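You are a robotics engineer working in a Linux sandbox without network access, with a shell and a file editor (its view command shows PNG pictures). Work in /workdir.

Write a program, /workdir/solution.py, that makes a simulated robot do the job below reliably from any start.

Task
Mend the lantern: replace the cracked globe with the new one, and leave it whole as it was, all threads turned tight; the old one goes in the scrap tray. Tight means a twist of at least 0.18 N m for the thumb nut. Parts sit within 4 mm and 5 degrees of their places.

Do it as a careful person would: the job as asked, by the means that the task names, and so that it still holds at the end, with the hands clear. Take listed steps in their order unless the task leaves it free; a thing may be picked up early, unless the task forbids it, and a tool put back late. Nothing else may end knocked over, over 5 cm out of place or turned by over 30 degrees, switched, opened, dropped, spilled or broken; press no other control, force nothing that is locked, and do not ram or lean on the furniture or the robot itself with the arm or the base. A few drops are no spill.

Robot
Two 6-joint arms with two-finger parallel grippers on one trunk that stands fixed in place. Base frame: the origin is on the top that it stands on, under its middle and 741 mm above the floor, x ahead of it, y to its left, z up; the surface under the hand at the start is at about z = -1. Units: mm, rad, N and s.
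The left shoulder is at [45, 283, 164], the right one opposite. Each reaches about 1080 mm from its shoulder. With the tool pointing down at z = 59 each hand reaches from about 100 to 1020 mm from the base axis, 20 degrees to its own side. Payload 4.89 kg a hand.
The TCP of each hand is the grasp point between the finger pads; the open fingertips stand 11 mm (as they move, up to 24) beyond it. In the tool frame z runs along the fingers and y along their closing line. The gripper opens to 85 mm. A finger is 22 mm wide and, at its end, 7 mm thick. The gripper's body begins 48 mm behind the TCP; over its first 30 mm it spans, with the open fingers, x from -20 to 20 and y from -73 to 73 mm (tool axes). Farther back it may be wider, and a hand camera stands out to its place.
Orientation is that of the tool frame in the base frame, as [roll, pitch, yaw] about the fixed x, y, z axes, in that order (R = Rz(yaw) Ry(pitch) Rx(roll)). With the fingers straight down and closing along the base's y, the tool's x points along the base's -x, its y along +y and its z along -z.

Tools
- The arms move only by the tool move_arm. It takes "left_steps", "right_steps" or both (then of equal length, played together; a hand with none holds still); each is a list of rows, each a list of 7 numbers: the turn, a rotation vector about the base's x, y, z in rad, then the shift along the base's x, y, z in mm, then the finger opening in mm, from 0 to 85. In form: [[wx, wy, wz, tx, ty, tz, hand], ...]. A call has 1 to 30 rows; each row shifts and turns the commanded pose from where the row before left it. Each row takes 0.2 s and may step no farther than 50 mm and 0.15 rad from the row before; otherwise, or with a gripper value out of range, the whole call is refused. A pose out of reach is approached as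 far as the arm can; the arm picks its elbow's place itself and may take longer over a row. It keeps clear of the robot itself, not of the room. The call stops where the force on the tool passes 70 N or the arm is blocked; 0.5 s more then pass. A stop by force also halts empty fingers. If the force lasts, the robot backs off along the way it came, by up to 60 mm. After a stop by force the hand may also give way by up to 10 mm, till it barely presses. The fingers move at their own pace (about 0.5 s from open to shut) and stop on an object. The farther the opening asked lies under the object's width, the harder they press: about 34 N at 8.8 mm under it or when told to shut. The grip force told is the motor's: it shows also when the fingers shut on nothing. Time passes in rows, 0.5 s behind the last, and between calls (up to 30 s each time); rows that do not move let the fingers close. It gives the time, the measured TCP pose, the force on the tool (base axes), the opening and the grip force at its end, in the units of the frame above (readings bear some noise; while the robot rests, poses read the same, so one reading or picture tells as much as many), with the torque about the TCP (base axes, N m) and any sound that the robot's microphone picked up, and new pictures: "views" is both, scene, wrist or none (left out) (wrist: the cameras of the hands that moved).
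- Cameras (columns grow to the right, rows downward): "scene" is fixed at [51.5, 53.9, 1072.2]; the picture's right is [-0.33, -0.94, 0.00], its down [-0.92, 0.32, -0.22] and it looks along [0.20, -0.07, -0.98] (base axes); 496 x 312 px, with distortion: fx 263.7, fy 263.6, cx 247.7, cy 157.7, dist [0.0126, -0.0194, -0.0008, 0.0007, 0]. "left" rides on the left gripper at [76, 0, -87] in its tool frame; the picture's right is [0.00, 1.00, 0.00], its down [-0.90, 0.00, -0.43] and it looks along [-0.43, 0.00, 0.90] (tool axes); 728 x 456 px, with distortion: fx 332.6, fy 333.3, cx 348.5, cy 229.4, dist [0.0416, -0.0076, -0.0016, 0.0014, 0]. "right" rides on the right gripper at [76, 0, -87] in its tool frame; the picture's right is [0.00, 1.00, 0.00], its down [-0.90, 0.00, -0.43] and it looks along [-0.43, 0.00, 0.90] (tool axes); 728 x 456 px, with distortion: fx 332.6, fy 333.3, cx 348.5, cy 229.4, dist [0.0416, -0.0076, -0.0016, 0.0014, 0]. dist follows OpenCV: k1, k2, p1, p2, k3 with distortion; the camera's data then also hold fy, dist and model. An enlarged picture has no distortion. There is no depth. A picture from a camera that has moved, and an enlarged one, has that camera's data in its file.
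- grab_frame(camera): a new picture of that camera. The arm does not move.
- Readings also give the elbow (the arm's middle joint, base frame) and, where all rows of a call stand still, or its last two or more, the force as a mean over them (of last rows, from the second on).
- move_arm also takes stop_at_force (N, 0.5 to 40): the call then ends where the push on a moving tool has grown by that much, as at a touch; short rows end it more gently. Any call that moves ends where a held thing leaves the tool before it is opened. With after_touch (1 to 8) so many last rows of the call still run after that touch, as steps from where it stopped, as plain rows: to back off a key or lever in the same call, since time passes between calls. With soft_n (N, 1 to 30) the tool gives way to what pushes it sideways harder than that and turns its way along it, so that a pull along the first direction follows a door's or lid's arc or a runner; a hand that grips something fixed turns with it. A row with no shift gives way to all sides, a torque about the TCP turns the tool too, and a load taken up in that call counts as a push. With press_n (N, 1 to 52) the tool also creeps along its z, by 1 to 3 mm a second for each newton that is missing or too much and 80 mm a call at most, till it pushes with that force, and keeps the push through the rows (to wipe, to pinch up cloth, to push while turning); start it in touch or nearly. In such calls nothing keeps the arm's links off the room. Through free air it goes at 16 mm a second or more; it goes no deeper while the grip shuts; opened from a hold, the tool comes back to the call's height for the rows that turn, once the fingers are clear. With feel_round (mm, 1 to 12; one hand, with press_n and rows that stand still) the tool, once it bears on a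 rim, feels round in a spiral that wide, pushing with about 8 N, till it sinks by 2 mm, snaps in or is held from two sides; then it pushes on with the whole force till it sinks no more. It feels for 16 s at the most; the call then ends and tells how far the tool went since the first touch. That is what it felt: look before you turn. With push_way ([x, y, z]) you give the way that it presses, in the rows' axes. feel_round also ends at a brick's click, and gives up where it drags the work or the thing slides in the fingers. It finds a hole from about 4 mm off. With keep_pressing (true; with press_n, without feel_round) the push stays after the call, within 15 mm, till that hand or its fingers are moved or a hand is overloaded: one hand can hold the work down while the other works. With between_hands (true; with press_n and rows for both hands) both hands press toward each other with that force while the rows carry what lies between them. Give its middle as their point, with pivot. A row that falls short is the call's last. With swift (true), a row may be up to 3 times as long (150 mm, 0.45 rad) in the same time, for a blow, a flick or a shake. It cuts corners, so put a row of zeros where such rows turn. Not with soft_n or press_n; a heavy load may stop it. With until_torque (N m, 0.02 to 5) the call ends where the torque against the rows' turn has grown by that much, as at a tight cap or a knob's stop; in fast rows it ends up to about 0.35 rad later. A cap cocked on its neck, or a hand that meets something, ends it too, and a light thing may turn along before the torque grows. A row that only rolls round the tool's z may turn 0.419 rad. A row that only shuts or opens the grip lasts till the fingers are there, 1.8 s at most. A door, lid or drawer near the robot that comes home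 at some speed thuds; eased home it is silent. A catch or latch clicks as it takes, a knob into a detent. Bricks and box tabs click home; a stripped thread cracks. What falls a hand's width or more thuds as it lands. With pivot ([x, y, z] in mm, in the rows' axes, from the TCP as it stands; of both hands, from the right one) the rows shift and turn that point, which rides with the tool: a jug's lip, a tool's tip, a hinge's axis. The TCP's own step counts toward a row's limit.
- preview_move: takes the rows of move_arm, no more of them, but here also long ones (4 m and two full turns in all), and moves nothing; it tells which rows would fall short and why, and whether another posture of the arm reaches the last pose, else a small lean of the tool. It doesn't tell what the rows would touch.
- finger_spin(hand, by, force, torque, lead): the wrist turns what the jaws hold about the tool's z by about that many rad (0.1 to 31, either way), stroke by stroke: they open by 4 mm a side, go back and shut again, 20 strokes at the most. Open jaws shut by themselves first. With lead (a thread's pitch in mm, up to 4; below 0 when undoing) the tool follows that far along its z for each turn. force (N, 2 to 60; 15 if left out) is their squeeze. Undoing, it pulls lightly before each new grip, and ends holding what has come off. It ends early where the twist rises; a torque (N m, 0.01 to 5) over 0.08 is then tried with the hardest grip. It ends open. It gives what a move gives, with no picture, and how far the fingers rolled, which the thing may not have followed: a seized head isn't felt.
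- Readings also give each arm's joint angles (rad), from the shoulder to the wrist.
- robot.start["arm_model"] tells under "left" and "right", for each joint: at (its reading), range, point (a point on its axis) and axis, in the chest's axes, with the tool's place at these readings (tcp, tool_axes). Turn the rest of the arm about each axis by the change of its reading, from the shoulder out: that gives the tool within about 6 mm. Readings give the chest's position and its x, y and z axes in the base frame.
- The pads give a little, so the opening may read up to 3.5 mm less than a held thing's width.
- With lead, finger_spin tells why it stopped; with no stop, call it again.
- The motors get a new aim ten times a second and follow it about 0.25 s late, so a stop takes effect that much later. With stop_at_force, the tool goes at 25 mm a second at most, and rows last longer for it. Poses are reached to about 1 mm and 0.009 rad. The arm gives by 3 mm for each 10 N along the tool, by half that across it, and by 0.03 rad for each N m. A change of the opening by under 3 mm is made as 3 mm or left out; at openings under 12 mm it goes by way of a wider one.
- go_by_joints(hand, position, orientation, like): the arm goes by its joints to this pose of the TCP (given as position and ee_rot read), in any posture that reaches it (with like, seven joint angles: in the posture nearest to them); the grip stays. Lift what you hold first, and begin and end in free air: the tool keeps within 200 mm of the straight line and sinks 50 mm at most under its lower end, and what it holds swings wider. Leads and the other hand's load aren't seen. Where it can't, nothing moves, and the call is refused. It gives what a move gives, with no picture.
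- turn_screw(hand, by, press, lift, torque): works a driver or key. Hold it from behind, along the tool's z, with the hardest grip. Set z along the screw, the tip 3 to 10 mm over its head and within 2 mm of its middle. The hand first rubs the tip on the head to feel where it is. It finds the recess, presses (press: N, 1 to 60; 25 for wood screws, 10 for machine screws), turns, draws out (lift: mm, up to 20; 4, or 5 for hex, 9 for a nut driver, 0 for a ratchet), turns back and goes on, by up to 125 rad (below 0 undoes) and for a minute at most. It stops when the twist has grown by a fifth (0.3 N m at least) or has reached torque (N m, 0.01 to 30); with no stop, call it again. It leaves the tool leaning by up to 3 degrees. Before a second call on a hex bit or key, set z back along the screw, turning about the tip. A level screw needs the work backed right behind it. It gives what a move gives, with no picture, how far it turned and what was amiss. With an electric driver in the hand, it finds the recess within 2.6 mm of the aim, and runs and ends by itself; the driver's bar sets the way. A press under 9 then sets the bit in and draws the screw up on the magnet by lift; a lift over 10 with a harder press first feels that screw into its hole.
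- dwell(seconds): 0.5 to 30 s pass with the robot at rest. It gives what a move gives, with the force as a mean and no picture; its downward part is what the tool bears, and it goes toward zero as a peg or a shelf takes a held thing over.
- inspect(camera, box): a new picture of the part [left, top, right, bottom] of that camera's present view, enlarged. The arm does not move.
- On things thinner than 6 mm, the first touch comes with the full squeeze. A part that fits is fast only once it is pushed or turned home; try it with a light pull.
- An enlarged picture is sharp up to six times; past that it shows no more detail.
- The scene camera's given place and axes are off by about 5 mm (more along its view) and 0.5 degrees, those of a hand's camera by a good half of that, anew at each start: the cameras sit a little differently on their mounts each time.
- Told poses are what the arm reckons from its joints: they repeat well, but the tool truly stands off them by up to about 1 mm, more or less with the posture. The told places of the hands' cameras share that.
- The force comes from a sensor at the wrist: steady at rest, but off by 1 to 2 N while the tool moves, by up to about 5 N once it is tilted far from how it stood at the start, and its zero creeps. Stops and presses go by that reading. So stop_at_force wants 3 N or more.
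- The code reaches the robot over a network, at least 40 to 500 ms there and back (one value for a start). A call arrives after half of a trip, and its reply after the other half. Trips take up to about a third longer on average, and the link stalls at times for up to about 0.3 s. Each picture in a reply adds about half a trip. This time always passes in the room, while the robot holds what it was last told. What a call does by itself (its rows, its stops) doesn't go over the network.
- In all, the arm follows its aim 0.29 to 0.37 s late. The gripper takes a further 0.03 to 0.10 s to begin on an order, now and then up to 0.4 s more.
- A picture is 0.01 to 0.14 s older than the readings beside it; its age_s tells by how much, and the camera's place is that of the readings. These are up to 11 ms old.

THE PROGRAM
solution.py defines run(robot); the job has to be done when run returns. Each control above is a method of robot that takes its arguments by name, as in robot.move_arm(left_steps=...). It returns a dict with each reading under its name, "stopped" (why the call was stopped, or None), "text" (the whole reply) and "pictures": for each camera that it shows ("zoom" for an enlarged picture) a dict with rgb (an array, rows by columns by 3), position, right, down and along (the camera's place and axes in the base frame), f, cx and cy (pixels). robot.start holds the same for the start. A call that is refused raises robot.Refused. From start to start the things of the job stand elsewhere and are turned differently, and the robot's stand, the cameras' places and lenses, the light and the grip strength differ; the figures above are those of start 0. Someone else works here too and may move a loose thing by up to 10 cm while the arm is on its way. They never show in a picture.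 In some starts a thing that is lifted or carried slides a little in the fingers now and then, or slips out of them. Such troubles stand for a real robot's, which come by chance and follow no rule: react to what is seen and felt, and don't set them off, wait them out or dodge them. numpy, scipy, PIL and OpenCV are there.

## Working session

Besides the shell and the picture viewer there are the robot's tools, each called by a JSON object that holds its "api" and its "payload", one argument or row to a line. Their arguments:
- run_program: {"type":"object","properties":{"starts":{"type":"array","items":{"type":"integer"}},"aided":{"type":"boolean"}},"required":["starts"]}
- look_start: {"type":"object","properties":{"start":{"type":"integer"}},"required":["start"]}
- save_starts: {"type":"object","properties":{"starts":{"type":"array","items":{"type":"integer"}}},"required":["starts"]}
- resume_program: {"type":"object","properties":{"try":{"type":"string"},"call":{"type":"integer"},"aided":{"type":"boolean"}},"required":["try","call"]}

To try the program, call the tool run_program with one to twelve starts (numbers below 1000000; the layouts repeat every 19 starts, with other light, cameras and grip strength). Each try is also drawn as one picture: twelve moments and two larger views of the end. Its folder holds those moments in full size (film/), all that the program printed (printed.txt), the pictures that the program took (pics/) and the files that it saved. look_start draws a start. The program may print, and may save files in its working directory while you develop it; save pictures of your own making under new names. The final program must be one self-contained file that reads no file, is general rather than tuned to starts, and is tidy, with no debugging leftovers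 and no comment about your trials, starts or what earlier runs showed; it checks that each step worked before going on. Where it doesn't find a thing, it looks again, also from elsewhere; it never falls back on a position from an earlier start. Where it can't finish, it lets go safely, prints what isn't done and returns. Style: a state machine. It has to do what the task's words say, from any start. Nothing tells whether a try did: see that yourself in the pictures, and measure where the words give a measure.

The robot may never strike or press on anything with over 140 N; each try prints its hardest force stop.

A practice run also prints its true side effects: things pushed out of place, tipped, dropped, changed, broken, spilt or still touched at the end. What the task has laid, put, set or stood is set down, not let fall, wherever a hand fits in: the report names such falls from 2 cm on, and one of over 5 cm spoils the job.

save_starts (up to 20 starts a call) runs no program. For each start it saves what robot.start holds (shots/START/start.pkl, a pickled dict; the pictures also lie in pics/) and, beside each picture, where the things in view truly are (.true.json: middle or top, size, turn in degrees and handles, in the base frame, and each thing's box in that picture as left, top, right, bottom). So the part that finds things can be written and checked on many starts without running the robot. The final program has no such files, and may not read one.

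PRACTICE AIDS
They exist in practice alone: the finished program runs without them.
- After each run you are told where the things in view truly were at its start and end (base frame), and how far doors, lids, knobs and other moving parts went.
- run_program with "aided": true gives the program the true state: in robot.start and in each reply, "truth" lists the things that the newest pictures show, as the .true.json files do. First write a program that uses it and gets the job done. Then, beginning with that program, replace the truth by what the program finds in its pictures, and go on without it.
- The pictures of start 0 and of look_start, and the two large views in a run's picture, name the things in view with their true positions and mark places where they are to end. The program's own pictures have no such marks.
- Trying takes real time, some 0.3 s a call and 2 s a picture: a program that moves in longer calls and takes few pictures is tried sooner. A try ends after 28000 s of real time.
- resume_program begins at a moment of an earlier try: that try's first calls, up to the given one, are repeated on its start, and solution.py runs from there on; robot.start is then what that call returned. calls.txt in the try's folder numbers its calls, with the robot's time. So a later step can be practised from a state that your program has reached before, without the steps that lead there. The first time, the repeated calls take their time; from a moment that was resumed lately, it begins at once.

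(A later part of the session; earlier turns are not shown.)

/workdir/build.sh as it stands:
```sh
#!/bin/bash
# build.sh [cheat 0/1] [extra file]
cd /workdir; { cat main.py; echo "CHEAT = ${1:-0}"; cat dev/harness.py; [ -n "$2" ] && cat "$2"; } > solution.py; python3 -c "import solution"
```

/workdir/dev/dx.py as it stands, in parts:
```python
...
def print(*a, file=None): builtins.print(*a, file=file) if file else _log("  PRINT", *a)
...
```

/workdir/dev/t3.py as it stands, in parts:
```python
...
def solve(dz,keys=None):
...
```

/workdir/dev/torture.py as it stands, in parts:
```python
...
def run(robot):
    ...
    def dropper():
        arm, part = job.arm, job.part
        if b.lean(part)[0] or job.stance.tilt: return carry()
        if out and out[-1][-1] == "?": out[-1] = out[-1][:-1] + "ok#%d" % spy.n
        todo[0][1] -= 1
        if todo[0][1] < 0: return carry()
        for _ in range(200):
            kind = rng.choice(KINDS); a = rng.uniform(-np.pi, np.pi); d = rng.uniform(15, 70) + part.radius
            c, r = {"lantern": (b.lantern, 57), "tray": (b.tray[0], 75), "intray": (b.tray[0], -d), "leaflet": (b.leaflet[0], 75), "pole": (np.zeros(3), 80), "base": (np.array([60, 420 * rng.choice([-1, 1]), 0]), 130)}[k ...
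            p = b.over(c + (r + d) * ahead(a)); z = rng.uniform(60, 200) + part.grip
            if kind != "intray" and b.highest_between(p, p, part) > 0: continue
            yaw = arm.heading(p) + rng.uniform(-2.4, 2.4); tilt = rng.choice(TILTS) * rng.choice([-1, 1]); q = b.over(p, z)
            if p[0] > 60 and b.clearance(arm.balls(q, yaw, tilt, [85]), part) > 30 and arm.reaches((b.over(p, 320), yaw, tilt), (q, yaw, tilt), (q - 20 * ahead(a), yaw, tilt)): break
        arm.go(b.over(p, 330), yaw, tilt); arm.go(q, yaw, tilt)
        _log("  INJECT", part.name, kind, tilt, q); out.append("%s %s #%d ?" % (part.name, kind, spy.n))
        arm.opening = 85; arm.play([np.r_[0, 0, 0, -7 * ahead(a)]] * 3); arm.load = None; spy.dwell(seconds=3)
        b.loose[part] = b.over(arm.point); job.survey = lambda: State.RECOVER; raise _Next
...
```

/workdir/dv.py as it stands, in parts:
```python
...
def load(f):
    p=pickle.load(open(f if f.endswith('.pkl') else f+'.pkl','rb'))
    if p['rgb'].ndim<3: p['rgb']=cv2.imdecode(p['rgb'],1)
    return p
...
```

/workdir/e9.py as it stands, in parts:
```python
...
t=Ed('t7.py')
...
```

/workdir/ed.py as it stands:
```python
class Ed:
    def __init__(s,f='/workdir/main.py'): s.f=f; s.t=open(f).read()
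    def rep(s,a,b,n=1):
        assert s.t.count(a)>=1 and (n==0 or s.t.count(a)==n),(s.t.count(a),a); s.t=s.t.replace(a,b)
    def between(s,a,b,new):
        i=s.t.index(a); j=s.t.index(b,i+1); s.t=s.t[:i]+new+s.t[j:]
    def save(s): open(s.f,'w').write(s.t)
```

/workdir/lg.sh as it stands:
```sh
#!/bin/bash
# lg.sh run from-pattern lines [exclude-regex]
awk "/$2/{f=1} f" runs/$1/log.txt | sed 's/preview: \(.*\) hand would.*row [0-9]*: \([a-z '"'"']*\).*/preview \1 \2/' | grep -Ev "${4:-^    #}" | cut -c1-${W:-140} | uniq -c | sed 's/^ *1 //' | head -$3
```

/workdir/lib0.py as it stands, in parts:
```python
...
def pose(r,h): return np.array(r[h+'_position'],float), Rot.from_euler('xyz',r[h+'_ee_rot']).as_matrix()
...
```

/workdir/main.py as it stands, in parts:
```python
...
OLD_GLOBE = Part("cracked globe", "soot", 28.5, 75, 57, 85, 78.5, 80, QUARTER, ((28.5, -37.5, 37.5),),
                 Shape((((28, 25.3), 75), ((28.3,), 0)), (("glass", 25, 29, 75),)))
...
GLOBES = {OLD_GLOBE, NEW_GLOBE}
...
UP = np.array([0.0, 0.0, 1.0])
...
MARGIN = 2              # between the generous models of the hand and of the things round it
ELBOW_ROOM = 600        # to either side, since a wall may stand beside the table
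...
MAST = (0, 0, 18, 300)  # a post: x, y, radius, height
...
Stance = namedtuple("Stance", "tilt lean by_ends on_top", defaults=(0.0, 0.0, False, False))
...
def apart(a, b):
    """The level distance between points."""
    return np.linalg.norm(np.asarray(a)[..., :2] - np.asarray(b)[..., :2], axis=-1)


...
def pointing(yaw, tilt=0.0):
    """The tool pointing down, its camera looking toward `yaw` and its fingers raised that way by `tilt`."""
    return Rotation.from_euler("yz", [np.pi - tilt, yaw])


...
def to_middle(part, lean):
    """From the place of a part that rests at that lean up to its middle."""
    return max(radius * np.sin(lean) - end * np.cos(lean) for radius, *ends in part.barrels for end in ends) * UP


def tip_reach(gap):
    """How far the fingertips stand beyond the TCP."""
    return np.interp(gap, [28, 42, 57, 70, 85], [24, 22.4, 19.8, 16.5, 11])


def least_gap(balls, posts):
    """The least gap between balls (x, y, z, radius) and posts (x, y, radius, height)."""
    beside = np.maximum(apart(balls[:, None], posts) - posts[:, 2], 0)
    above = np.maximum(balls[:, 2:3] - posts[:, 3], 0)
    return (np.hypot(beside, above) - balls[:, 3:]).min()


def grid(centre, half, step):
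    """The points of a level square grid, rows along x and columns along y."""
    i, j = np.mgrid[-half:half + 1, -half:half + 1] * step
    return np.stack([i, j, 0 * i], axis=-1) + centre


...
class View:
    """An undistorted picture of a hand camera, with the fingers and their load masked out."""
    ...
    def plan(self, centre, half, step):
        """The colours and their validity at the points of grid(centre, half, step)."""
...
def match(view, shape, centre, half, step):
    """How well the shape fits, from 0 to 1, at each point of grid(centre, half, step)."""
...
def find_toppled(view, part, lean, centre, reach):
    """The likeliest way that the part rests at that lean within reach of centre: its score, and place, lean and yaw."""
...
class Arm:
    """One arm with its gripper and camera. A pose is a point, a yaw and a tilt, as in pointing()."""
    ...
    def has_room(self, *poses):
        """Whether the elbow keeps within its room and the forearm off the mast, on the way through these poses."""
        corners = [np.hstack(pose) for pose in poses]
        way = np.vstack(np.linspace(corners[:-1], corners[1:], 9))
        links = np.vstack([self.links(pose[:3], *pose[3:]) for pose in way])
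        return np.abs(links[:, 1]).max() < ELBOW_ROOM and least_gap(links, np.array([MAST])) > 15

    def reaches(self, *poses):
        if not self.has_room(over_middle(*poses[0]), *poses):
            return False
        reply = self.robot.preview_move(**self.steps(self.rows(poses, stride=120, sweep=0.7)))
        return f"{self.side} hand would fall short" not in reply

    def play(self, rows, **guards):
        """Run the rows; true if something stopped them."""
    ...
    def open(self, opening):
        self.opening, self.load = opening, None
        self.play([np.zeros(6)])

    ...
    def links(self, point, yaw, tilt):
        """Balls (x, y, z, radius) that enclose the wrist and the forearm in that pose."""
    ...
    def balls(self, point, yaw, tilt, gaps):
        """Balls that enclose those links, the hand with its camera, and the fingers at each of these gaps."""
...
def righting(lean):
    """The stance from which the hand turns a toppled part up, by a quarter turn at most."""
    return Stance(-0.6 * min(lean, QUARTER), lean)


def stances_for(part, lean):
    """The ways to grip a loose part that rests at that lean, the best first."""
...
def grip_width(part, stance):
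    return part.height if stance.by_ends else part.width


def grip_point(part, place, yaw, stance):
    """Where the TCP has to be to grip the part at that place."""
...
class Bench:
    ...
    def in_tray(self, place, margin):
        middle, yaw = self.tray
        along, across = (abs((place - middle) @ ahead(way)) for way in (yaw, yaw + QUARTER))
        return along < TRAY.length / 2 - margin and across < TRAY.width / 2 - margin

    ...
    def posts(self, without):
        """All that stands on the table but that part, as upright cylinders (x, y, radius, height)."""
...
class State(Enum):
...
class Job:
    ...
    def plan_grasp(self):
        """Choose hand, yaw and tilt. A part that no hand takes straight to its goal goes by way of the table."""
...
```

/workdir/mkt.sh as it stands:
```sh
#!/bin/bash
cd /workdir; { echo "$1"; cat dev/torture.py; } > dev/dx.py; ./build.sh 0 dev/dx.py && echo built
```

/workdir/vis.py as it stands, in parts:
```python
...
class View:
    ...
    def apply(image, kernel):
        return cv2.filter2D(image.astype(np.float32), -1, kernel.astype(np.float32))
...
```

```bash
cd /workdir; cat > t13.py <<'EOF'
import json,numpy as np,cv2
def cam(f):
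    d=json.load(open(f))
    def ray(px):
        u=cv2.undistortPoints(np.array([[px]],float),np.array([[d['f'],0,d['cx']],[0,d['fy'],d['cy']],[0,0,1]]),np.array(d['dist']))[0,0]
        return np.array(d['right'])*u[0]+np.array(d['down'])*u[1]+np.array(d['along'])
    return np.array(d['position']),ray
o1,r1=cam('runs/034_start4/pics/415_right.json'); o2,r2=cam('runs/034_start4/pics/416_left.json')
n1=np.cross(r1((445,179)),r1((727,256))); n2=np.cross(r2((280,252)),r2((228,303)))
for z in (100,200,300,400,600,1000):
    print(z,np.linalg.solve([n1[:2],n2[:2]],[n1@o1-n1[2]*z,n2@o2-n2[2]*z]).round())
import pickle, main as M
class R: start=pickle.load(open('shots/5/start.pkl','rb'))
a=M.Arm(R,'left')
for z in (20,55):
  for x in (80,110,140,170,200):
    print(z,x,[int(M.least_gap(a.links(np.array([x,y,z],float),0,0),np.array([M.MAST]))) for y in range(-280,1,40)], [int(max(a.links(np.array([x,y,zz],float),0,0)[-1,1] for zz in range(z,301,20))) for y in range(40,281,40)])
a=M.Arm(R,'right')
for z in (20,55):
  for x in (80,110,140,170,200):
    print(z,x,[int(M.least_gap(a.links(np.array([x,-y,z],float),0,0),np.array([M.MAST]))) for y in range(-280,1,40)])
EOF
python3 t13.py; W=150 ./lg.sh 042_start14 "#283 " 12 "zzz"
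```

```text
100 [-2.  1.]
200 [-26.  -1.]
300 [-51.  -3.]
400 [-76.  -4.]
600 [-125.   -8.]
1000 [-224.  -15.]
20 80 [94, 75, 38, 5, -21, -26, -6, 24] [543, 580, 612, 638, 652, 636, 492]
20 110 [111, 87, 53, 24, 2, -3, 9, 34] [536, 569, 597, 617, 622, 592, 461]
20 140 [129, 103, 71, 45, 27, 21, 29, 48] [527, 557, 580, 595, 592, 555, 446]
20 170 [145, 120, 92, 68, 52, 45, 50, 65] [516, 542, 562, 572, 564, 526, 438]
20 200 [160, 140, 114, 92, 77, 71, 73, 84] [503, 527, 544, 550, 539, 504, 433]
55 80 [104, 75, 38, 5, -21, -26, -6, 24] [543, 579, 612, 638, 652, 636, 492]
55 110 [120, 87, 53, 24, 2, -3, 9, 34] [536, 569, 597, 617, 622, 592, 460]
55 140 [136, 103, 71, 45, 27, 21, 29, 48] [526, 557, 581, 595, 592, 555, 446]
55 170 [152, 120, 92, 68, 52, 45, 50, 65] [515, 542, 562, 572, 564, 526, 438]
55 200 [168, 140, 114, 92, 77, 71, 73, 84] [503, 527, 544, 550, 539, 504, 433]
20 80 [94, 75, 38, 5, -21, -26, -6, 24]
20 110 [111, 87, 53, 24, 2, -2, 9, 34]
20 140 [128, 103, 71, 45, 27, 21, 29, 48]
20 170 [145, 120, 92, 68, 52, 45, 50, 65]
20 200 [160, 140, 114, 92, 77, 71, 73, 84]
55 80 [104, 75, 38, 5, -21, -26, -6, 24]
55 110 [120, 87, 53, 24, 2, -2, 9, 34]
55 140 [136, 103, 71, 45, 27, 21, 29, 48]
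55 170 [152, 120, 92, 68, 52, 45, 50, 65]
55 200 [168, 140, 114, 92, 77, 71, 73, 84]
STATE approach thumb nut TABLE right #283 584s
    #286 587s r 2  [140.3, 124.3, 295.8] j-0.26 F [0.3, 0.4, 0.4] T -0.01 g 85.1 0.1  
  LOC v052 approach thumb nut score 0.96 support 1.00  [139.6 124.   -4.6] err [-0.4 -0.   0.4]
STATE grasp thumb nut TABLE right #287 587s
    #288 590s r 5  [137.9, 115.3, 295.6] j-0.30 F [0.1, -0.4, -0.6] T -0.03 g 43.7 0.1  
    #289 592s r 6  [138.2, 115.4, 111.0] j-0.30 F [0.2, 0.1, -0.6] T -0.02 g 43.7 0.0  
    #290 598s r 18 {'stop_at_force': 6} [138.0, 115.5, 23.8] j-0.30 F [-0.2, -0.9, -0.3] T -0.03 g 43.7 0.1  
  LOC v053 grasp thumb nut score 0.86 support 1.00  [139.6 124.9  -4.8] err [-0.4  0.9  0.2]
    #292 600s r 2  [138.0, 115.5, 24.0] j-0.30 F [-0.2, -0.8, -0.3] T -0.03 g 43.7 0.0  
    #293 603s r 1  [138.5, 115.9, 24.0] j-0.30 F [0.2, -0.7, -0.6] T -0.02 g 27.7 41.4  
STATE lift thumb nut TABLE right #293 603s
    #294 604s r 3 {'stop_at_force': 7} [138.1, 115.4, 39.6] j-0.30 F [-0.1, 0.3, -1.8] T -0.06 g 27.7 41.7  
```

```bash
cd /workdir; cat > t14.py <<'EOF'
import pickle, numpy as np, main as M
np.set_printoptions(precision=1,suppress=True)
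class R: start=pickle.load(open('shots/5/start.pkl','rb'))
a=M.Arm(R,'left')
r=pickle.load(open('runs/040_start5/v207.pkl','rb')); T=r['args'][2]; yaw=np.arctan2(-T[0,1],T[1,1]); print(np.degrees(yaw))
print([(n,x.get('centre')) for n,x in r['truth'].items()])
for s in M.stances_for(M.OLD_GLOBE,M.QUARTER):
    p=M.grip_point(M.OLD_GLOBE,np.array([62.5,-275.7,-6.5]),yaw,s); L=a.links(p,yaw,s.tilt)
    print(s.tilt,s.by_ends,p,L[0,:3],L[3,:3])
EOF
python3 t14.py
```

```text
-129.9807844850791
[('hire lantern', [203.0, -76.0, 95.0]), ('new globe', [236.0, -282.0, 31.0]), ('lantern hood', [396.0, 214.0, 10.0]), ('thumb nut', [150.0, 405.0, 1.0]), ('scrap tray inside', None), ('enamel mug', [677.0, -486.0, 33.0]), ('lantern leaflet', [490.0, -136.0, 126.0]), ('cracked globe', [64.0, -276.0, 22.0]), ('scrap tray', [209.0, 211.0, 8.0])]
-0.9424777960769379 False [  48.1 -292.9   30.5] [ -77.5 -374.3  245.5] [  56.9 -374.8  245.5]
0 False [  55.4 -284.1   32.8] [  37.  -185.8  274.8] [ 169.1 -161.1  274.8]
0 True [  62.5 -275.7   43.2] [  42.8 -177.7  285.2] [ 174.6 -151.2  285.2]
-0.3 False [  52.  -288.2   32.7] [  -4.3 -245.8  284.9] [ 129.3 -231.6  284.9]
-0.3 True [  60.2 -278.4   45.8] [   2.7 -236.1  297.7] [ 136.1 -220.2  297.7]
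0.3 False [  59.5 -279.3   32.7] [  78.2 -129.8  246.9] [207.4 -92.6 246.9]
0.3 True [  64.8 -273.    45.8] [  82.5 -123.7  260.2] [211.2 -85.2 260.2]
-0.6 False [  49.5 -291.2   32.2] [ -42.3 -306.7  277. ] [  92.  -300.8  277. ]
-0.6 True [  59.  -279.8   46.8] [ -33.9 -295.2  291.2] [ 100.3 -287.6  291.2]
0.6 False [  63.9 -274.1   32.2] [116.2 -81.1 201.2] [240.9 -31.  201.2]
0.6 True [  66.  -271.6   46.8] [117.9 -78.6 216.1] [242.3 -28.  216.1]
```

```bash
cd /workdir; cat > e20.py <<'EOF'
from ed import Ed
e=Ed()
e.rep('''MAST = (0, 0, 18, 300)  # a post: x, y, radius, height
ROBOT_POSTS = [MAST, (0, 0, 50, 100)''','''ROBOT_POSTS = [(0, 0, 18, 300), (0, 0, 50, 100)''')
e.between('def least_gap(','def grid(','')
e.between('''        balls = balls - [0, 0, self.level, 0]''','''    def way_out''','''        posts = self.posts(without)
        beside = np.maximum(apart(balls[:, None], posts) - posts[:, 2], 0)
        above = np.maximum(balls[:, 2:3] - self.level - posts[:, 3], 0)
        bulky = balls[balls[:, 3] > 15]
        return min((np.hypot(beside, above) - balls[:, 3:]).min(), (bulky[:, 2] - self.level - bulky[:, 3]).min())

''')
e.between('''    def has_room(''','''    def reaches(''','''    def has_room(self, *poses):
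        """Whether the elbow keeps within its room on the way through these poses."""
        corners = [np.hstack(pose) for pose in poses]
        way = np.vstack(np.linspace(corners[:-1], corners[1:], 9))
        return all(abs(self.links(pose[:3], *pose[3:])[-1, 1]) < ELBOW_ROOM for pose in way)

''')
e.rep('np.full(len(arm), 60)','np.full(len(arm), 68)')
e.rep('''        stances = [stance, righting(stance.lean)] if stance.lean > 1 and not stance.by_ends else [stance]
''','''        stances = [stance, righting(stance.lean) if stance.lean > 1 and not stance.by_ends else Stance()]
''')
e.save()
EOF
python3 e20.py; W=130 ./lg.sh 042_start14 "#578 " 24 "search lantern|search rod|preview|new globe|thumb nut|^    #|NONE|LOST|STATE (lift|turn_up|recover)"; echo; W=130 ./lg.sh 042_start14 "#1890 " 30 "search lantern|search rod|preview|new globe|thumb nut|search hood|^    #|NONE|LOST|STATE (lift|turn_up|recover)"; echo;  W=150 ./lg.sh 042_start14 "#149 " 6 "zzz"; W=150 ./lg.sh 042_start14 "#178 " 6 "zzz"; W=150 ./lg.sh 042_start14 "#192 " 8 "MOVED"
```

```text
  INJECT hood intray 0.9 [314. 146. 142.]
STATE search hood TABLE right #583 1157s
  TOPPLED v101 hood reach 25 score 0.21 yaw -13 err [17.5 -7.9] tilt (0, -66.0)
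  LOC v103 search hood score 0.75 support 1.00  [314.6 160.4  -0.8] err [-0.4 -0.6  0.2]
STATE approach hood TABLE right #598 1173s
  LOC v104 approach hood score 0.87 support 1.00  [315.4 160.6  -0.8] err [ 0.4 -0.4  0.2]
STATE grasp hood TABLE right #602 1181s
  LOC v105 grasp hood score 0.61 support 0.89  [315.2 160.7  -0.2] err [ 0.2 -0.3  0.8]
STATE carry hood TABLE right #609 1199s
STATE set_down hood TABLE right #611 1202s
  LOC v106 set_down hood score 0.54 support 0.76  [140.2 170.3  11.4] err [1.2 0.3 0.4]
  EXC Setback('something is in the way under the hood')
  PRINT Setback: something is in the way under the hood.
STATE carry hood TABLE right #615 1213s
STATE set_down hood TABLE right #617 1220s
STATE let_go hood TABLE right #619 1229s
  LOC v107 let_go hood score 0.77 support 1.00  [500.4 198.2  -4.8] err [-0.6  0.2  0.2]
STATE approach hood TABLE right #624 1236s
  LOC v108 approach hood score 0.83 support 1.00  [500.5 198.1  -4.8] err [-0.5  0.1  0.2]
STATE grasp hood TABLE right #628 1239s
  LOC v109 grasp hood score 0.67 support 0.88  [501.2 198.2  -4.8] err [0.2 0.2 0.2]
STATE carry hood TABLE right #636 1258s
STATE set_down hood TABLE right #638 1260s
STATE let_go hood TABLE right #640 1269s

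  INJECT cracked globe intray 0.5 [314.  148.  239.1]
STATE search cracked globe TABLE right #1895 3533s
  TOPPLED v339 cracked globe reach 25 score 0.35 yaw -152 err [  3.  -16.1] tilt (63, 144.0)
  TOPPLED v340 cracked globe reach 260 score 0.51 yaw 90 err [-214.8  172.1] tilt (63, 144.0)
  TOPPLED v341 cracked globe reach 19 score 0.44 yaw -180 err [-229.   156.1] tilt (63, 144.0)
  TOPPLED v342 cracked globe reach 260 score 0.38 yaw 33 err [148.4  29.9] tilt (63, 144.0)
  TOPPLED v343 cracked globe reach 19 score 0.35 yaw 30 err [146.8  31.5] tilt (63, 144.0)
  TOPPLED v344 cracked globe reach 260 score 0.21 yaw -0 err [ -7.4 -14.5] tilt (63, 144.0)
  TOPPLED v345 cracked globe reach 19 score 0.39 yaw 16 err [-18.9  -4.2] tilt (63, 144.0)
  TOPPLED v347 cracked globe reach 10 score 0.45 yaw -166 err [-11.7  -3.1] tilt (63, 144.0)
  TOPPLED v346 cracked globe reach 260 score 0.39 yaw -122 err [-265.6  200.7] tilt (63, 144.0)
  TOPPLED v348 cracked globe reach 19 score 0.40 yaw 38 err [-272.7  197.3] tilt (63, 144.0)
  TOPPLED v349 cracked globe reach 260 score 0.51 yaw 23 err [-0.   5.6] tilt (63, 144.0)
  TOPPLED v350 cracked globe reach 19 score 0.62 yaw 21 err [-0.   4.7] tilt (63, 144.0)
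  WRONG v350 cracked globe (array([351. , 191.7,  -0.6]), 1.5707963267948966, np.float64(0.3587144764848297)) ([351.0, 187.0, 41.0
STATE approach cracked globe TABLE right #1928 3584s
  TOPPLED v351 cracked globe reach 40 score 0.42 yaw -161 err [-14.3  -2.4] tilt (63, 144.0)
  PROPPED 63 v351 cracked globe reach 40 score 0.87 yaw 13 err [ 0.6 -0.3] tilt (63, 144.0)
STATE search cracked globe TABLE right #1934 3598s
  TOPPLED v356 cracked globe reach 25 score 0.50 yaw -165 err [-6.4 -0.9] tilt (63, 144.0)
  PROPPED 63 v356 cracked globe reach 25 score 0.91 yaw 12 err [-0.  0.] tilt (63, 144.0)
STATE approach cracked globe TABLE right #1947 3616s
  TOPPLED v357 cracked globe reach 40 score 0.49 yaw 14 err [-2.8  0.7] tilt (63, 144.0)
STATE search cracked globe TABLE right #1951 3620s
  TOPPLED v362 cracked globe reach 25 score 0.53 yaw 15 err [-7.2 -0.6] tilt (63, 144.0)
  WRONG v362 cracked globe (array([343.8, 186.4,  -0.6]), 1.5707963267948966, np.float64(0.2641579408423851)) ([351.0, 187.0, 41.0
STATE approach cracked globe TABLE right #1964 3638s
  TOPPLED v363 cracked globe reach 40 score 0.37 yaw 5 err [ 4.8 -2.2] tilt (63, 144.0)
  PROPPED 63 v363 cracked globe reach 40 score 0.86 yaw 13 err [0.1 0.8] tilt (63, 144.0)
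STATE search cracked globe TABLE right #1970 3651s

STATE drag thumb nut TABLE right #149 281s
    #150 284s r 5  [308.6, 202.4, 295.3] j-1.18 F [0.8, -0.1, -0.8] T 0.0 g 0.0 34.1  
    #151 286s r 6  [308.8, 201.8, 109.5] j-1.18 F [0.6, 0.0, -0.7] T 0.01 g 0.0 33.7  
    #152 291s r 17 {'stop_at_force': 3} [308.8, 202.7, 39.5] j-1.18 F [0.5, 0.1, -0.6] T 0.0 g 0.0 34.2 d): the force on the tool changed by as mu 
    #153 294s r 9 {'stop_at_force': 8} [318.4, 168.4, 39.8] j-1.24 F [0.3, 0.2, -0.8] T -0.02 g 0.0 33.8  
    #154 297s r 9  [318.0, 167.9, 295.6] j-1.24 F [0.7, -0.5, -0.8] T -0.03 g 0.0 33.4  
STATE drag thumb nut TABLE right #178 350s
    #179 353s r 5  [318.3, 207.0, 295.8] j-2.31 F [-0.4, 0.5, -0.1] T 0.03 g 0.0 34.0  
    #180 356s r 6  [317.6, 206.9, 110.3] j-2.31 F [0.4, 0.7, 0.2] T 0.03 g 0.0 34.1  
    #181 361s r 17 {'stop_at_force': 3} [317.7, 207.1, 38.4] j-2.31 F [0.8, 0.3, 0.2] T 0.03 g 0.0 33.9 d): the force on the tool changed by as mu 
    #182 364s r 9 {'stop_at_force': 8} [327.6, 173.1, 38.3] j-2.35 F [0.2, 1.3, -0.4] T 0.08 g 0.0 34.4  
    #183 367s r 9  [327.8, 173.0, 296.3] j-2.35 F [0.4, 1.1, -0.8] T 0.04 g 0.0 33.7  
STATE drag thumb nut TABLE right #192 386s
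    #193 388s r 5  [300.3, 219.6, 295.6] j2.30 F [0.5, 0.5, 1.0] T 0.0 g 0.0 31.7  
    #194 391s r 6  [300.2, 219.6, 111.0] j2.29 F [0.2, 0.6, 0.9] T 0.01 g 0.0 31.4  
    #195 396s r 18 {'stop_at_force': 3} [300.7, 219.4, 39.6] j2.29 F [-0.2, 1.1, 1.9] T 0.02 g 0.0 31.5 d): the force on the tool changed by as mu 
    #196 399s r 9 {'stop_at_force': 8} [307.8, 195.0, 41.4] j2.27 F [0.4, -0.3, 4.0] T 0.0 g 0.0 31.7 ): the force on the tool changed by as muc 
    #197 402s r 9  [307.4, 195.2, 293.7] j2.27 F [0.0, 0.9, 0.8] T 0.0 g 0.0 31.4  
    #199 404s r 5  [312.5, 186.2, 294.4] j2.05 F [-0.2, 0.4, -0.1] T -0.01 g 84.8 0.1  
  LOC v042 drag thumb nut score 0.88 support 0.86  [310.  187.9  -0.6] err [-1.   0.9  0.4]
```

```bash
cd /workdir; grep -v preview runs/042_start14/log.txt | awk '/#640 /{f=1} /#1890 /{f=0} f' | grep "PRINT" | cut -c1-150 | uniq -c | head; cat > t15.py <<'EOF'
import pickle,glob,re,cv2,numpy as np, main as M
rows=[]
for d in sorted(glob.glob('runs/03[1-3]*')+glob.glob('runs/04[02]*')):
    seen={}
    for l in open(d+'/log.txt'):
        m=re.match(r'  (?:TOPPLED|LYING) v(\d+) (cracked globe|new globe) reach (\d+) score ([\d.]+)',l)
        if not m or int(m[3])>100 or float(m[4])==0: continue
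        r=pickle.load(open('%s/v%s.pkl'%(d,m[1]),'rb'))
        if not r['calls']: continue
        _,guess,reach,*_=r['calls'][0]
        key=(m[2],int(guess[0]/25),int(guess[1]/25)); seen[key]=seen.get(key,0)+1
        if seen[key]>5: continue
        p=dict(r['args'][0]); p['rgb']=cv2.imdecode(p['rgb'],1); v=M.View(p,*r['args'][1:])
        part=M.OLD_GLOBE if m[2][0]=='c' else M.NEW_GLOBE
        s0,f0=M.find_toppled(v,part,part.lying,guess,reach)
        s1,f1=max([M.find_toppled(v,part,le,guess,reach) for le in np.arange(0.3,part.lying-0.2,0.2)],key=lambda s:s[0])
        ts=[r['truth'][n] for n in ('cracked globe','new globe') if n in r['truth']]; t=min(ts,key=lambda x:M.apart(x['centre'],guess))
        rows.append((d[5:],m[1],m[2][:3],t.get('tilt'),round(float(M.apart(t['centre'],guess))),round(reach),round(s0,2),round(float(M.apart(t['centre'],f0[0]))),round(s1,2),round(np.degrees(f1[1])),round(float(M.apart(t['centre'],f1[0])))))
pickle.dump(rows,open('view/t15.pkl','wb')); print(len(rows))
EOF
timeout 560 python3 t15.py
```

```text
     11   PRINT Setback: the hood slipped out of the fingers.
      1   PRINT Setback: the left arm was stopped on its way.
      2   PRINT Setback: the hood slipped out of the fingers.
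      1   PRINT Not finished, as the step 'recover' was needed too often: the new globe is not on the lantern; the hood is not on the lantern; the thumb nut i
      1   PRINT Setback: the cracked globe slipped out of the fingers.
418
```

```bash
cd /workdir; grep -v preview runs/042_start14/log.txt | awk '/#640 /{f=1} /#1890 /{f=0} f' > view/seg.txt; grep -n "Slipped" view/seg.txt | cut -d: -f1 | tr '\n' ' '; grep -B9 "Slipped" view/seg.txt | cut -c1-150 | sed -n '1,10p;34,43p'; grep -B4 "EXC Setback('the left" view/seg.txt | cut -c1-170; grep -c "STATE let_go" view/seg.txt; python3 - <<'EOF'
import pickle
rows=pickle.load(open('view/t15.pkl','rb'))
print('truly propped'); 
for r in rows:
    if 8<r[3]<82 or 98<r[3]<172: print(r)
print('not propped, high propped score')
for r in rows:
    if not(8<r[3]<82 or 98<r[3]<172) and r[8]>0.68 and r[8]>r[6]+0.1: print(r)
EOF
```

```text
97 292 325 416 493 666 839 867 945 1099 1128 1344 1373 1392     #718 1413s r 1  [491.8, 203.1, 37.9] j1.16 F [0.2, 0.0, 1.2] T 0.02 g 41.2 41.0  
STATE lift hood TABLE right #718 1413s
    #719 1414s r 3 {'stop_at_force': 7} [491.4, 202.8, 53.7] j1.16 F [0.5, -0.3, -0.2] T 0.02 g 41.2 40.8  
    #720 1417s r 8  [491.3, 202.0, 267.7] j1.16 F [0.3, 0.1, 0.3] T 0.01 g 41.2 41.8  
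STATE turn_up hood TABLE right #720 1417s
STATE carry hood TABLE right #720 1417s
    #722 1419s r 2  [491.3, 202.2, 267.7] j1.16 F [0.2, 0.0, 0.3] T 0.0 g 41.2 41.4  
STATE set_down hood TABLE right #722 1419s
    #723 1421s r 6  [491.5, 202.6, 129.2] j1.16 F [0.4, -0.1, 1.1] T 0.04 g 0.0 34.0 ): the held thing left the tool; the comma thud
  EXC Slipped('the hood slipped out of the fingers')
STATE lift hood TABLE left #997 1914s
    #998 1916s l 3 {'stop_at_force': 7} [492.9, 212.9, 53.0] j0.51 F [0.1, -1.0, -0.1] T 0.03 g 41.2 41.7  
    #999 1918s l 8  [493.2, 212.8, 268.4] j0.51 F [0.5, -0.9, -0.4] T 0.02 g 41.2 41.5  
STATE turn_up hood TABLE left #999 1918s
STATE carry hood TABLE left #999 1918s
    #1001 1920s l 2  [507.0, 213.0, 268.2] j0.50 F [0.0, 0.0, 0.1] T -0.02 g 41.2 41.7  
STATE set_down hood TABLE left #1001 1920s
    #1002 1922s l 6  [506.7, 212.7, 127.4] j0.50 F [0.3, -0.4, 0.8] T 0.0 g 41.2 41.2  
    #1003 1925s l 18 {'stop_at_force': 4} [506.7, 212.6, 88.5] j0.50 F [0.0, -0.4, 1.8] T 0.0 g 0.0 33.1 : the held thing left the tool; the comman 
  EXC Slipped('the hood slipped out of the fingers')
  TOPPLED v295 hood reach 40 score 0.71 yaw 5 err [-1.4  0.1] tilt (132, -109.0)
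STATE grasp hood TABLE left #1678 3130s
    #1679 3135s l 9  [622.8, 166.1, 299.8] j0.17 F [1.5, 0.3, -0.9] T 0.05 g 61.9 0.0 : the arm was blocked (hand on something o 
  LEANT the left wrist leant on something, up to 159 N
  EXC Setback('the left arm was stopped on its way')
37
truly propped
('032_start1', '156', 'new', 64, 65, 40, np.float64(0.24), 45, np.float64(0.5), 17, 31)
('032_start1', '163', 'new', 64, 65, 25, np.float64(0.18), 39, np.float64(0.35), 17, 47)
('032_start1', '165', 'new', 64, 4, 10, np.float64(0.61), 3, np.float64(0.89), 63, 1)
('032_start1', '166', 'new', 64, 3, 40, np.float64(0.48), 2, np.float64(0.81), 63, 1)
('032_start1', '173', 'new', 64, 3, 25, np.float64(0.45), 7, np.float64(0.82), 63, 1)
('032_start1', '175', 'new', 64, 19, 10, np.float64(0.49), 6, np.float64(0.74), 52, 2)
('032_start1', '177', 'new', 64, 14, 10, np.float64(0.39), 1, np.float64(0.65), 63, 2)
('032_start1', '179', 'new', 64, 19, 10, np.float64(0.45), 7, np.float64(0.53), 17, 9)
('032_start1', '181', 'new', 64, 23, 10, np.float64(0.41), 7, np.float64(0.49), 17, 11)
('032_start1', '182', 'new', 64, 4, 10, np.float64(0.61), 3, np.float64(0.91), 63, 1)
('032_start1', '183', 'new', 64, 3, 40, np.float64(0.49), 2, np.float64(0.81), 63, 1)
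('032_start1', '200', 'new', 64, 19, 10, np.float64(0.48), 7, np.float64(0.76), 52, 1)
('032_start1', '202', 'new', 64, 13, 10, np.float64(0.39), 2, np.float64(0.68), 63, 1)
('032_start1', '204', 'new', 64, 20, 10, np.float64(0.44), 6, np.float64(0.57), 17, 8)
('032_start1', '206', 'new', 64, 23, 10, np.float64(0.41), 8, np.float64(0.56), 29, 5)
('032_start1', '217', 'new', 64, 21, 10, np.float64(0.48), 6, np.float64(0.52), 17, 9)
('032_start1', '219', 'new', 64, 13, 10, np.float64(0.39), 1, np.float64(0.67), 63, 2)
('032_start1', '220', 'new', 64, 235, 10, np.float64(0.24), 224, 0.0, 17, 235)
('032_start1', '262', 'new', 64, 234, 10, np.float64(0.35), 236, np.float64(0.51), 29, 223)
('033_start14', '217', 'cra', 128, 46, 25, np.float64(0.12), 14, np.float64(0.16), 17, 19)
('040_start2', '108', 'cra', 53, 28, 25, np.float64(0.32), 21, np.float64(0.62), 40, 3)
('040_start2', '110', 'cra', 53, 74, 10, np.float64(0.53), 66, np.float64(0.6), 74, 68)
('040_start2', '111', 'cra', 53, 66, 40, np.float64(0.53), 68, np.float64(0.57), 29, 61)
('042_start14', '339', 'cra', 63, 34, 25, np.float64(0.34), 16, np.float64(0.74), 52, 1)
('042_start14', '341', 'cra', 63, 275, 20, np.float64(0.43), 277, np.float64(0.56), 40, 259)
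('042_start14', '343', 'cra', 63, 151, 20, np.float64(0.34), 150, np.float64(0.52), 29, 166)
('042_start14', '345', 'cra', 63, 16, 20, np.float64(0.38), 19, np.float64(0.83), 63, 1)
('042_start14', '347', 'cra', 63, 20, 10, np.float64(0.45), 12, np.float64(0.53), 17, 8)
('042_start14', '348', 'cra', 63, 333, 20, np.float64(0.4), 337, np.float64(0.47), 40, 327)
('042_start14', '350', 'cra', 63, 6, 20, np.float64(0.62), 5, np.float64(0.82), 63, 1)
('042_start14', '351', 'cra', 63, 5, 40, np.float64(0.42), 14, np.float64(0.88), 63, 1)
('042_start14', '356', 'cra', 63, 5, 25, np.float64(0.51), 7, np.float64(0.91), 63, 0)
('042_start14', '357', 'cra', 63, 0, 40, np.float64(0.49), 3, np.float64(0.82), 63, 0)
('042_start14', '362', 'cra', 63, 0, 25, np.float64(0.52), 7, np.float64(0.9), 63, 1)
('042_start14', '363', 'cra', 63, 7, 40, np.float64(0.36), 4, np.float64(0.86), 63, 1)
('042_start14', '368', 'cra', 63, 7, 25, np.float64(0.59), 3, np.float64(0.94), 63, 1)
('042_start14', '376', 'cra', 63, 146, 20, np.float64(0.29), 147, np.float64(0.46), 40, 155)
('042_start14', '379', 'cra', 63, 273, 20, np.float64(0.43), 274, np.float64(0.53), 63, 267)
('042_start14', '381', 'cra', 63, 25, 10, np.float64(0.43), 14, np.float64(0.5), 17, 13)
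('042_start14', '382', 'cra', 63, 275, 20, np.float64(0.45), 276, np.float64(0.56), 40, 256)
('042_start14', '384', 'cra', 63, 148, 10, np.float64(0.32), 151, np.float64(0.5), 17, 157)
('042_start14', '385', 'cra', 63, 324, 20, np.float64(0.41), 336, np.float64(0.58), 40, 322)
('042_start14', '395', 'cra', 63, 150, 20, np.float64(0.35), 148, np.float64(0.46), 40, 155)
('042_start14', '398', 'cra', 63, 272, 20, np.float64(0.4), 274, np.float64(0.51), 63, 267)
('042_start14', '400', 'cra', 63, 25, 10, np.float64(0.46), 14, np.float64(0.56), 17, 14)
('042_start14', '401', 'cra', 63, 276, 20, np.float64(0.43), 277, np.float64(0.56), 40, 256)
('042_start14', '403', 'cra', 63, 148, 10, np.float64(0.35), 150, np.float64(0.48), 17, 156)
('042_start14', '404', 'cra', 63, 323, 20, np.float64(0.34), 334, np.float64(0.56), 40, 322)
('042_start14', '427', 'cra', 63, 275, 20, np.float64(0.42), 276, np.float64(0.54), 40, 258)
('042_start14', '434', 'cra', 63, 334, 20, np.float64(0.37), 333, np.float64(0.52), 29, 310)
not propped, high propped score
('033_start14', '315', 'new', 180, 580, 20, np.float64(0.48), 580, np.float64(0.77), 52, 565)
('033_start14', '318', 'new', 180, 582, 20, np.float64(0.36), 583, np.float64(0.8), 52, 569)
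('040_start14', '216', 'cra', 180, 39, 25, np.float64(0.37), 12, np.float64(0.69), 17, 12)
('040_start14', '309', 'new', 90, 221, 20, np.float64(0.32), 218, np.float64(0.69), 17, 223)
('040_start14', '323', 'new', 90, 219, 10, np.float64(0.32), 211, np.float64(0.69), 17, 217)
('040_start14', '326', 'new', 90, 216, 10, np.float64(0.32), 209, np.float64(0.7), 17, 216)
('040_start14', '359', 'new', 180, 616, 10, np.float64(0.32), 608, np.float64(0.7), 17, 621)
('040_start14', '419', 'new', 180, 512, 20, np.float64(0.45), 515, np.float64(0.71), 17, 489)
('040_start14', '429', 'new', 180, 861, 20, np.float64(0.5), 864, np.float64(0.82), 52, 850)
('040_start2', '117', 'cra', 90, 95, 25, np.float64(0.53), 94, np.float64(0.71), 63, 96)
('040_start2', '269', 'new', 90, 177, 10, np.float64(0.42), 167, np.float64(0.71), 29, 181)
('040_start2', '294', 'new', 90, 407, 10, np.float64(0.29), 398, np.float64(0.69), 17, 399)
('040_start2', '306', 'new', 90, 406, 10, np.float64(0.36), 397, np.float64(0.7), 29, 411)
```

```bash
cd /workdir; cat > t16.py <<'EOF'
import pickle,cv2,glob,numpy as np, main as M
class R: start=pickle.load(open('shots/14/start.pkl','rb'))
a=M.Arm(R,'left'); p=np.array([622.8,166.1,299.8]); np.set_printoptions(precision=0,suppress=True)
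for t in (-.7,-.94): print(a.links(p,np.radians(5),t)[:4,:3].ravel())
tiles=[]
runs={int(d.split('start')[1])%19:d for d in sorted(glob.glob('runs/030*')+glob.glob('runs/03[56]*')+glob.glob('runs/028*'))}
for s in range(19):
    if s not in runs: continue
    out=np.zeros((261,261,3),np.float32)
    for n in (3,1,2)[::-1]:
        r=pickle.load(open(runs[s]+'/v%03d.pkl'%n,'rb')); q=dict(r['args'][0]); q['rgb']=cv2.imdecode(q['rgb'],1); v=M.View(q,*r['args'][1:])
    q=pickle.load(open('shots/%d/start.pkl'%s,'rb'))['pictures']['scene']; v=M.View(q,np.array([0,0,5000.]),np.eye(3),85,np.zeros(6))
    rgb,_=v.plan(np.array([400.,0,-5]),130,7); im=np.ascontiguousarray(rgb[::-1,::-1,::-1].astype(np.uint8))
    for x in (700,850): cv2.line(im,(0,130-(x-400)//7),(260,130-(x-400)//7),(0,255,255),1)
    for y in (-660,660): cv2.line(im,(130-y//7,0),(130-y//7,260),(0,255,255),1)
    cv2.putText(im,str(s),(3,45),0,0.6,(255,255,255),2); tiles.append(im[20:230])
while len(tiles)%5: tiles.append(tiles[0]*0)
cv2.imwrite('view/a.png',np.vstack([np.hstack(tiles[i:i+5]) for i in range(0,len(tiles),5)]))
EOF
python3 t16.py
```

```text
[702. 191. 548. 711. 257. 548. 721. 324. 548. 721. 324. 548.]
[758. 191. 523. 767. 258. 523. 776. 324. 523. 776. 324. 523.]
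```

View /workdir/view/a.png

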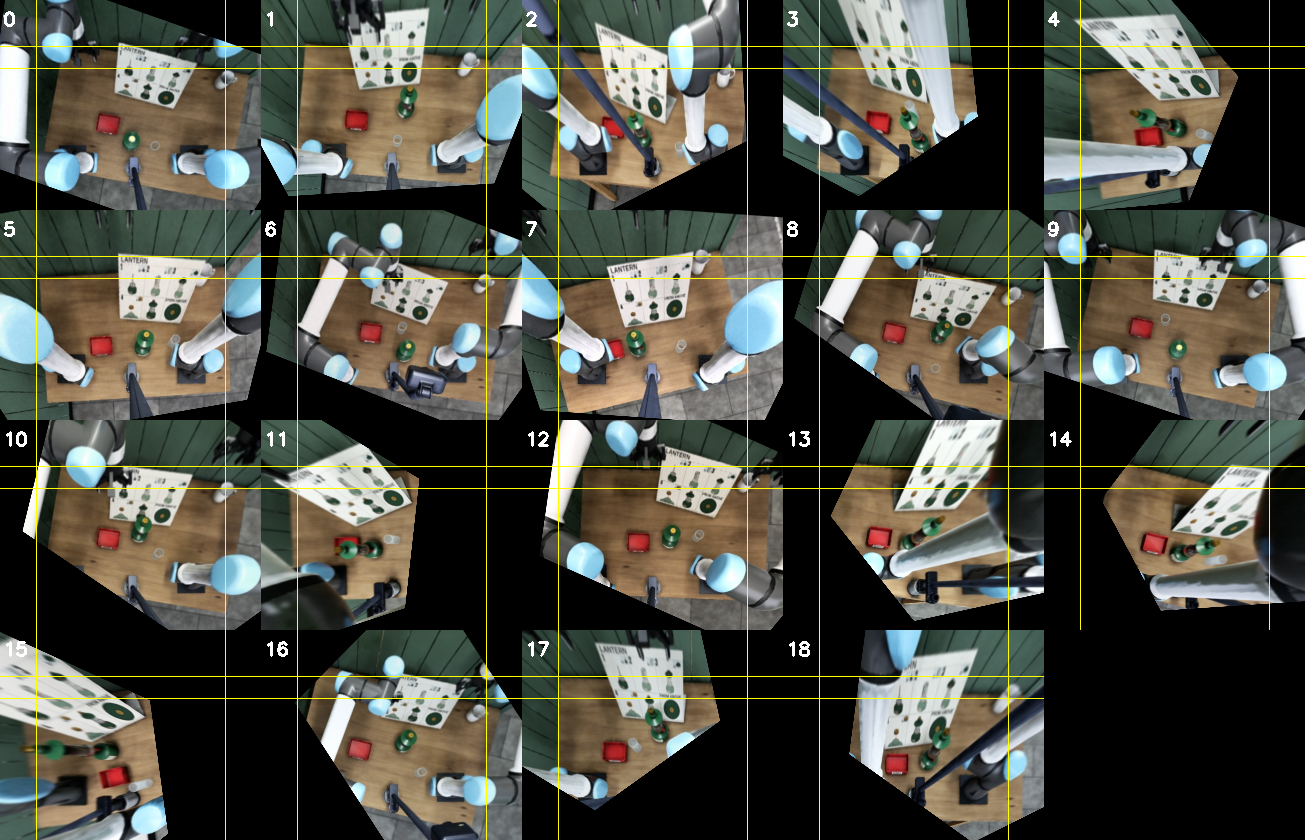

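```bash
cd /workdir; cat > e21.py <<'EOF'
from ed import Ed
e=Ed()
e.rep('''ELBOW_ROOM = 600        # to either side, since a wall may stand beside the table
''','''ROOM = (660, 600)       # for wrist and elbow, ahead and to either side, since walls may stand by the table
''')
e.between('''    def has_room(''','''    def reaches(''','''    def has_room(self, *poses):
        """Whether wrist and elbow keep within their room, or behind the TCP, on the way through these poses."""
        corners = [np.hstack(pose) for pose in poses]
        return all((np.abs(self.links(pose[:3], *pose[3:])[:, :2]) < np.maximum(ROOM, np.abs(pose[:2]))).all()
                   for pose in np.vstack(np.linspace(corners[:-1], corners[1:], 9)))

''')
e.rep('''(0.9 if part in GLOBES else 0.55)''','''(0.8 if part in GLOBES else 0.55)''')
e.between('''        if not self.plan_grasp():''','''        self.tried.append(''','''        good_enough = part is OLD_GLOBE and bench.in_tray(expected, 20)
        if (good_enough and len(self.tried) > 2) or not self.plan_grasp():
            print(f"No hand gets at the {part.name} where it seems to be.")
            self.set_in_tray |= good_enough
            self.tried.clear()
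            return State.SEARCH
''')
e.rep('''        return place + 2 * to_middle(part, lean) - pointing(yaw, stance.tilt).apply(tip_reach(0) * UP)
''','''        lower_edge = [-9 * np.sign(stance.tilt), 0, tip_reach(0)]
        return place + 2 * to_middle(part, lean) - pointing(yaw, stance.tilt).apply(lower_edge)
''')
e.rep('''        arm.play([np.r_[0, 0, 0, 4 * way]] * 9, stop_at_force=8)
''','''        arm.play([np.zeros(6)] * 3 + [np.r_[0, 0, 0, 3 * way]] * 10, press_n=3, push_way=[0, 0, -1])
''')
e.rep('''        gaps, margin = ([0], MARGIN - 10) if stances[0].on_top else ([part.opening, grip_width(part, stances[0])], MARGIN)
''','''        gaps, margin = [part.opening, grip_width(part, stances[0])], MARGIN
        if stances[0].on_top:
            gaps, margin = [0], MARGIN - 8
''')
e.save()
EOF
python3 e21.py; ./mkt.sh 'SEED=1; ROUNDS=(6,1,5,0); KINDS=["intray","intray","intray","base","tray"]; TILTS=[0.5,0.9]'
```

```text
built
```

{"api": "run_program", "payload": {
  "starts": [14],
  "aided": true
}}

```text
start 14: the program ran to its end; ended at 2284 s after 1202 calls; force stops 0; side effects: none; picture: runs/043_start14/film.png
truly, at the start (base frame, mm): hire lantern middle [245.0, -16.0, 97.0], turned -136.0 degrees; new globe middle [193.0, -225.0, 33.0], turned -95.0 degrees; lantern hood middle [245.0, -16.0, 167.0], turned -136.0 degrees; thumb nut middle [245.0, -16.0, 192.0], turned -136.0 degrees; cracked globe middle [245.0, -16.0, 113.0], turned -136.0 degrees; scrap tray inside top [310.0, 155.0, -1.0], turned -104.0 degrees; lantern leaflet middle [475.0, -192.0, 128.0], turned -97.0 degrees; scrap tray middle [310.0, 155.0, 10.0], turned -104.0 degrees
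truly, at the end (base frame, mm): hire lantern middle [244.0, -16.0, 97.0], turned -133.0 degrees; new globe middle [274.0, -175.0, 33.0], turned -120.0 degrees; lantern hood middle [302.0, 133.0, 16.0], turned 145.0 degrees; thumb nut middle [155.0, 170.0, 3.0], turned -158.0 degrees; cracked globe middle [139.0, 124.0, 33.0], turned -119.0 degrees; scrap tray inside top [307.0, 165.0, -1.0], turned -105.0 degrees
0 of 3 ["thumb nut intray #122 FAIL the step 'decide' was needed too often [156.0, 170.0, 3.0] 0", "hood intray #405 FAIL the step 'decide' was needed too often [300.0, 143.0, 16.0] 180", "cracked globe intray #652 FAIL the step 'decide' was needed too often [139.0, 124.0, 33.0] FAIL the step 'approach' was needed too often [274.0, -175.0, 33.0] 0"]
```

```bash
cd /workdir; W=130 ./lg.sh 043_start14 "#122 " 40 "LOC|TOPP|preview|new globe|^    #|NONE|LOST|STATE (lift|turn_up|recover|carry|set_down|let_go)" | head -24; W=150 ./lg.sh 043_start14 "#33[0-9] " 200 "zzz" | grep -A9 -m1 "STATE approach"; W=130 ./lg.sh 043_start14 "#405 " 12 "LOC|TOPP|preview|new globe|^    #|NONE|LOST|STATE (lift|turn_up|recover|carry|set_down|let_go)"
```

```text
  INJECT thumb nut intray 0.5 [312.  152.  185.6]
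STATE search thumb nut TABLE right #127 244s
STATE approach thumb nut TABLE right #140 260s
STATE grasp thumb nut TABLE right #144 266s
STATE approach thumb nut TABLE right #161 304s
STATE grasp thumb nut TABLE right #165 307s
STATE approach thumb nut TABLE right #182 345s
STATE grasp thumb nut TABLE right #186 348s
STATE approach thumb nut TABLE right #203 385s
STATE grasp thumb nut TABLE right #207 388s
STATE approach thumb nut TABLE right #224 426s
STATE grasp thumb nut TABLE right #228 429s
STATE approach thumb nut TABLE right #244 465s
STATE grasp thumb nut TABLE right #248 468s
STATE approach thumb nut TABLE right #265 506s
STATE grasp thumb nut TABLE right #269 509s
STATE approach thumb nut TABLE right #286 546s
STATE grasp thumb nut TABLE right #290 549s
STATE approach thumb nut TABLE right #306 584s
STATE grasp thumb nut TABLE right #310 587s
STATE approach thumb nut TABLE right #327 625s
STATE grasp thumb nut TABLE right #331 628s
STATE approach thumb nut TABLE right #348 665s
STATE grasp thumb nut TABLE right #352 668s
STATE approach thumb nut TABLE right #348 665s
    #351 668s r 2  [154.8, 170.4, 294.8] j1.80 F [0.0, -0.2, 0.8] T 0.0 g 85.1 0.1  
  LOC v063 approach thumb nut score 0.89 support 1.00  [155.1 170.8  -4.7] err [0.1 0.8 0.3]
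STATE grasp thumb nut TABLE right #352 668s
    #353 671s r 5  [147.5, 176.3, 295.3] j2.04 F [-0.1, 0.4, 0.4] T 0.01 g 44.5 0.1  
    #354 673s r 6  [147.2, 176.2, 110.3] j2.04 F [-0.2, 0.2, 1.1] T 0.04 g 44.5 0.1  
    #355 680s r 18 {'stop_at_force': 6} [147.5, 176.6, 23.9] j2.04 F [0.1, 0.2, 0.8] T 0.04 g 44.5 0.0  
  LOC v064 grasp thumb nut score 0.81 support 1.00  [155.2 170.3  -4.8] err [0.2 0.3 0.2]
    #357 682s r 2  [147.3, 175.5, 24.2] j2.04 F [0.0, 0.8, 1.3] T 0.0 g 44.5 0.0  
    #358 684s r 1  [147.3, 175.5, 24.2] j2.05 F [0.1, 0.4, 1.2] T -0.01 g 27.7 41.4  
  INJECT hood intray 0.5 [310.  156.  200.5]
   MOVED scrap tray inside [310. 155.  -1.] [308. 158.  -1.] None
   MOVED scrap tray [310. 155.  10.] [308. 158.  10.] 0
STATE search hood TABLE right #410 789s
STATE approach hood TABLE right #423 806s
STATE drag hood TABLE right #429 820s
   MOVED lantern hood [327. 183.  16.] [325. 178.  19.] 171
   MOVED lantern hood [325. 178.  19.] [325. 181.  16.] 180
STATE approach hood TABLE right #437 838s
STATE drag hood TABLE right #443 852s
   MOVED lantern hood [325. 181.  16.] [316. 153.  16.] 180
STATE approach hood TABLE right #451 870s
```

```bash
cd /workdir; sed -i 's/rng.choice(TILTS)/rng.choice(T_TILTS)/' dev/torture.py; ./mkt.sh 'SEED=1; ROUNDS=(6,2,5,0); KINDS=["intray","intray","intray","base","tray"]; T_TILTS=[0.5,0.9]'
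```

```text
built
```

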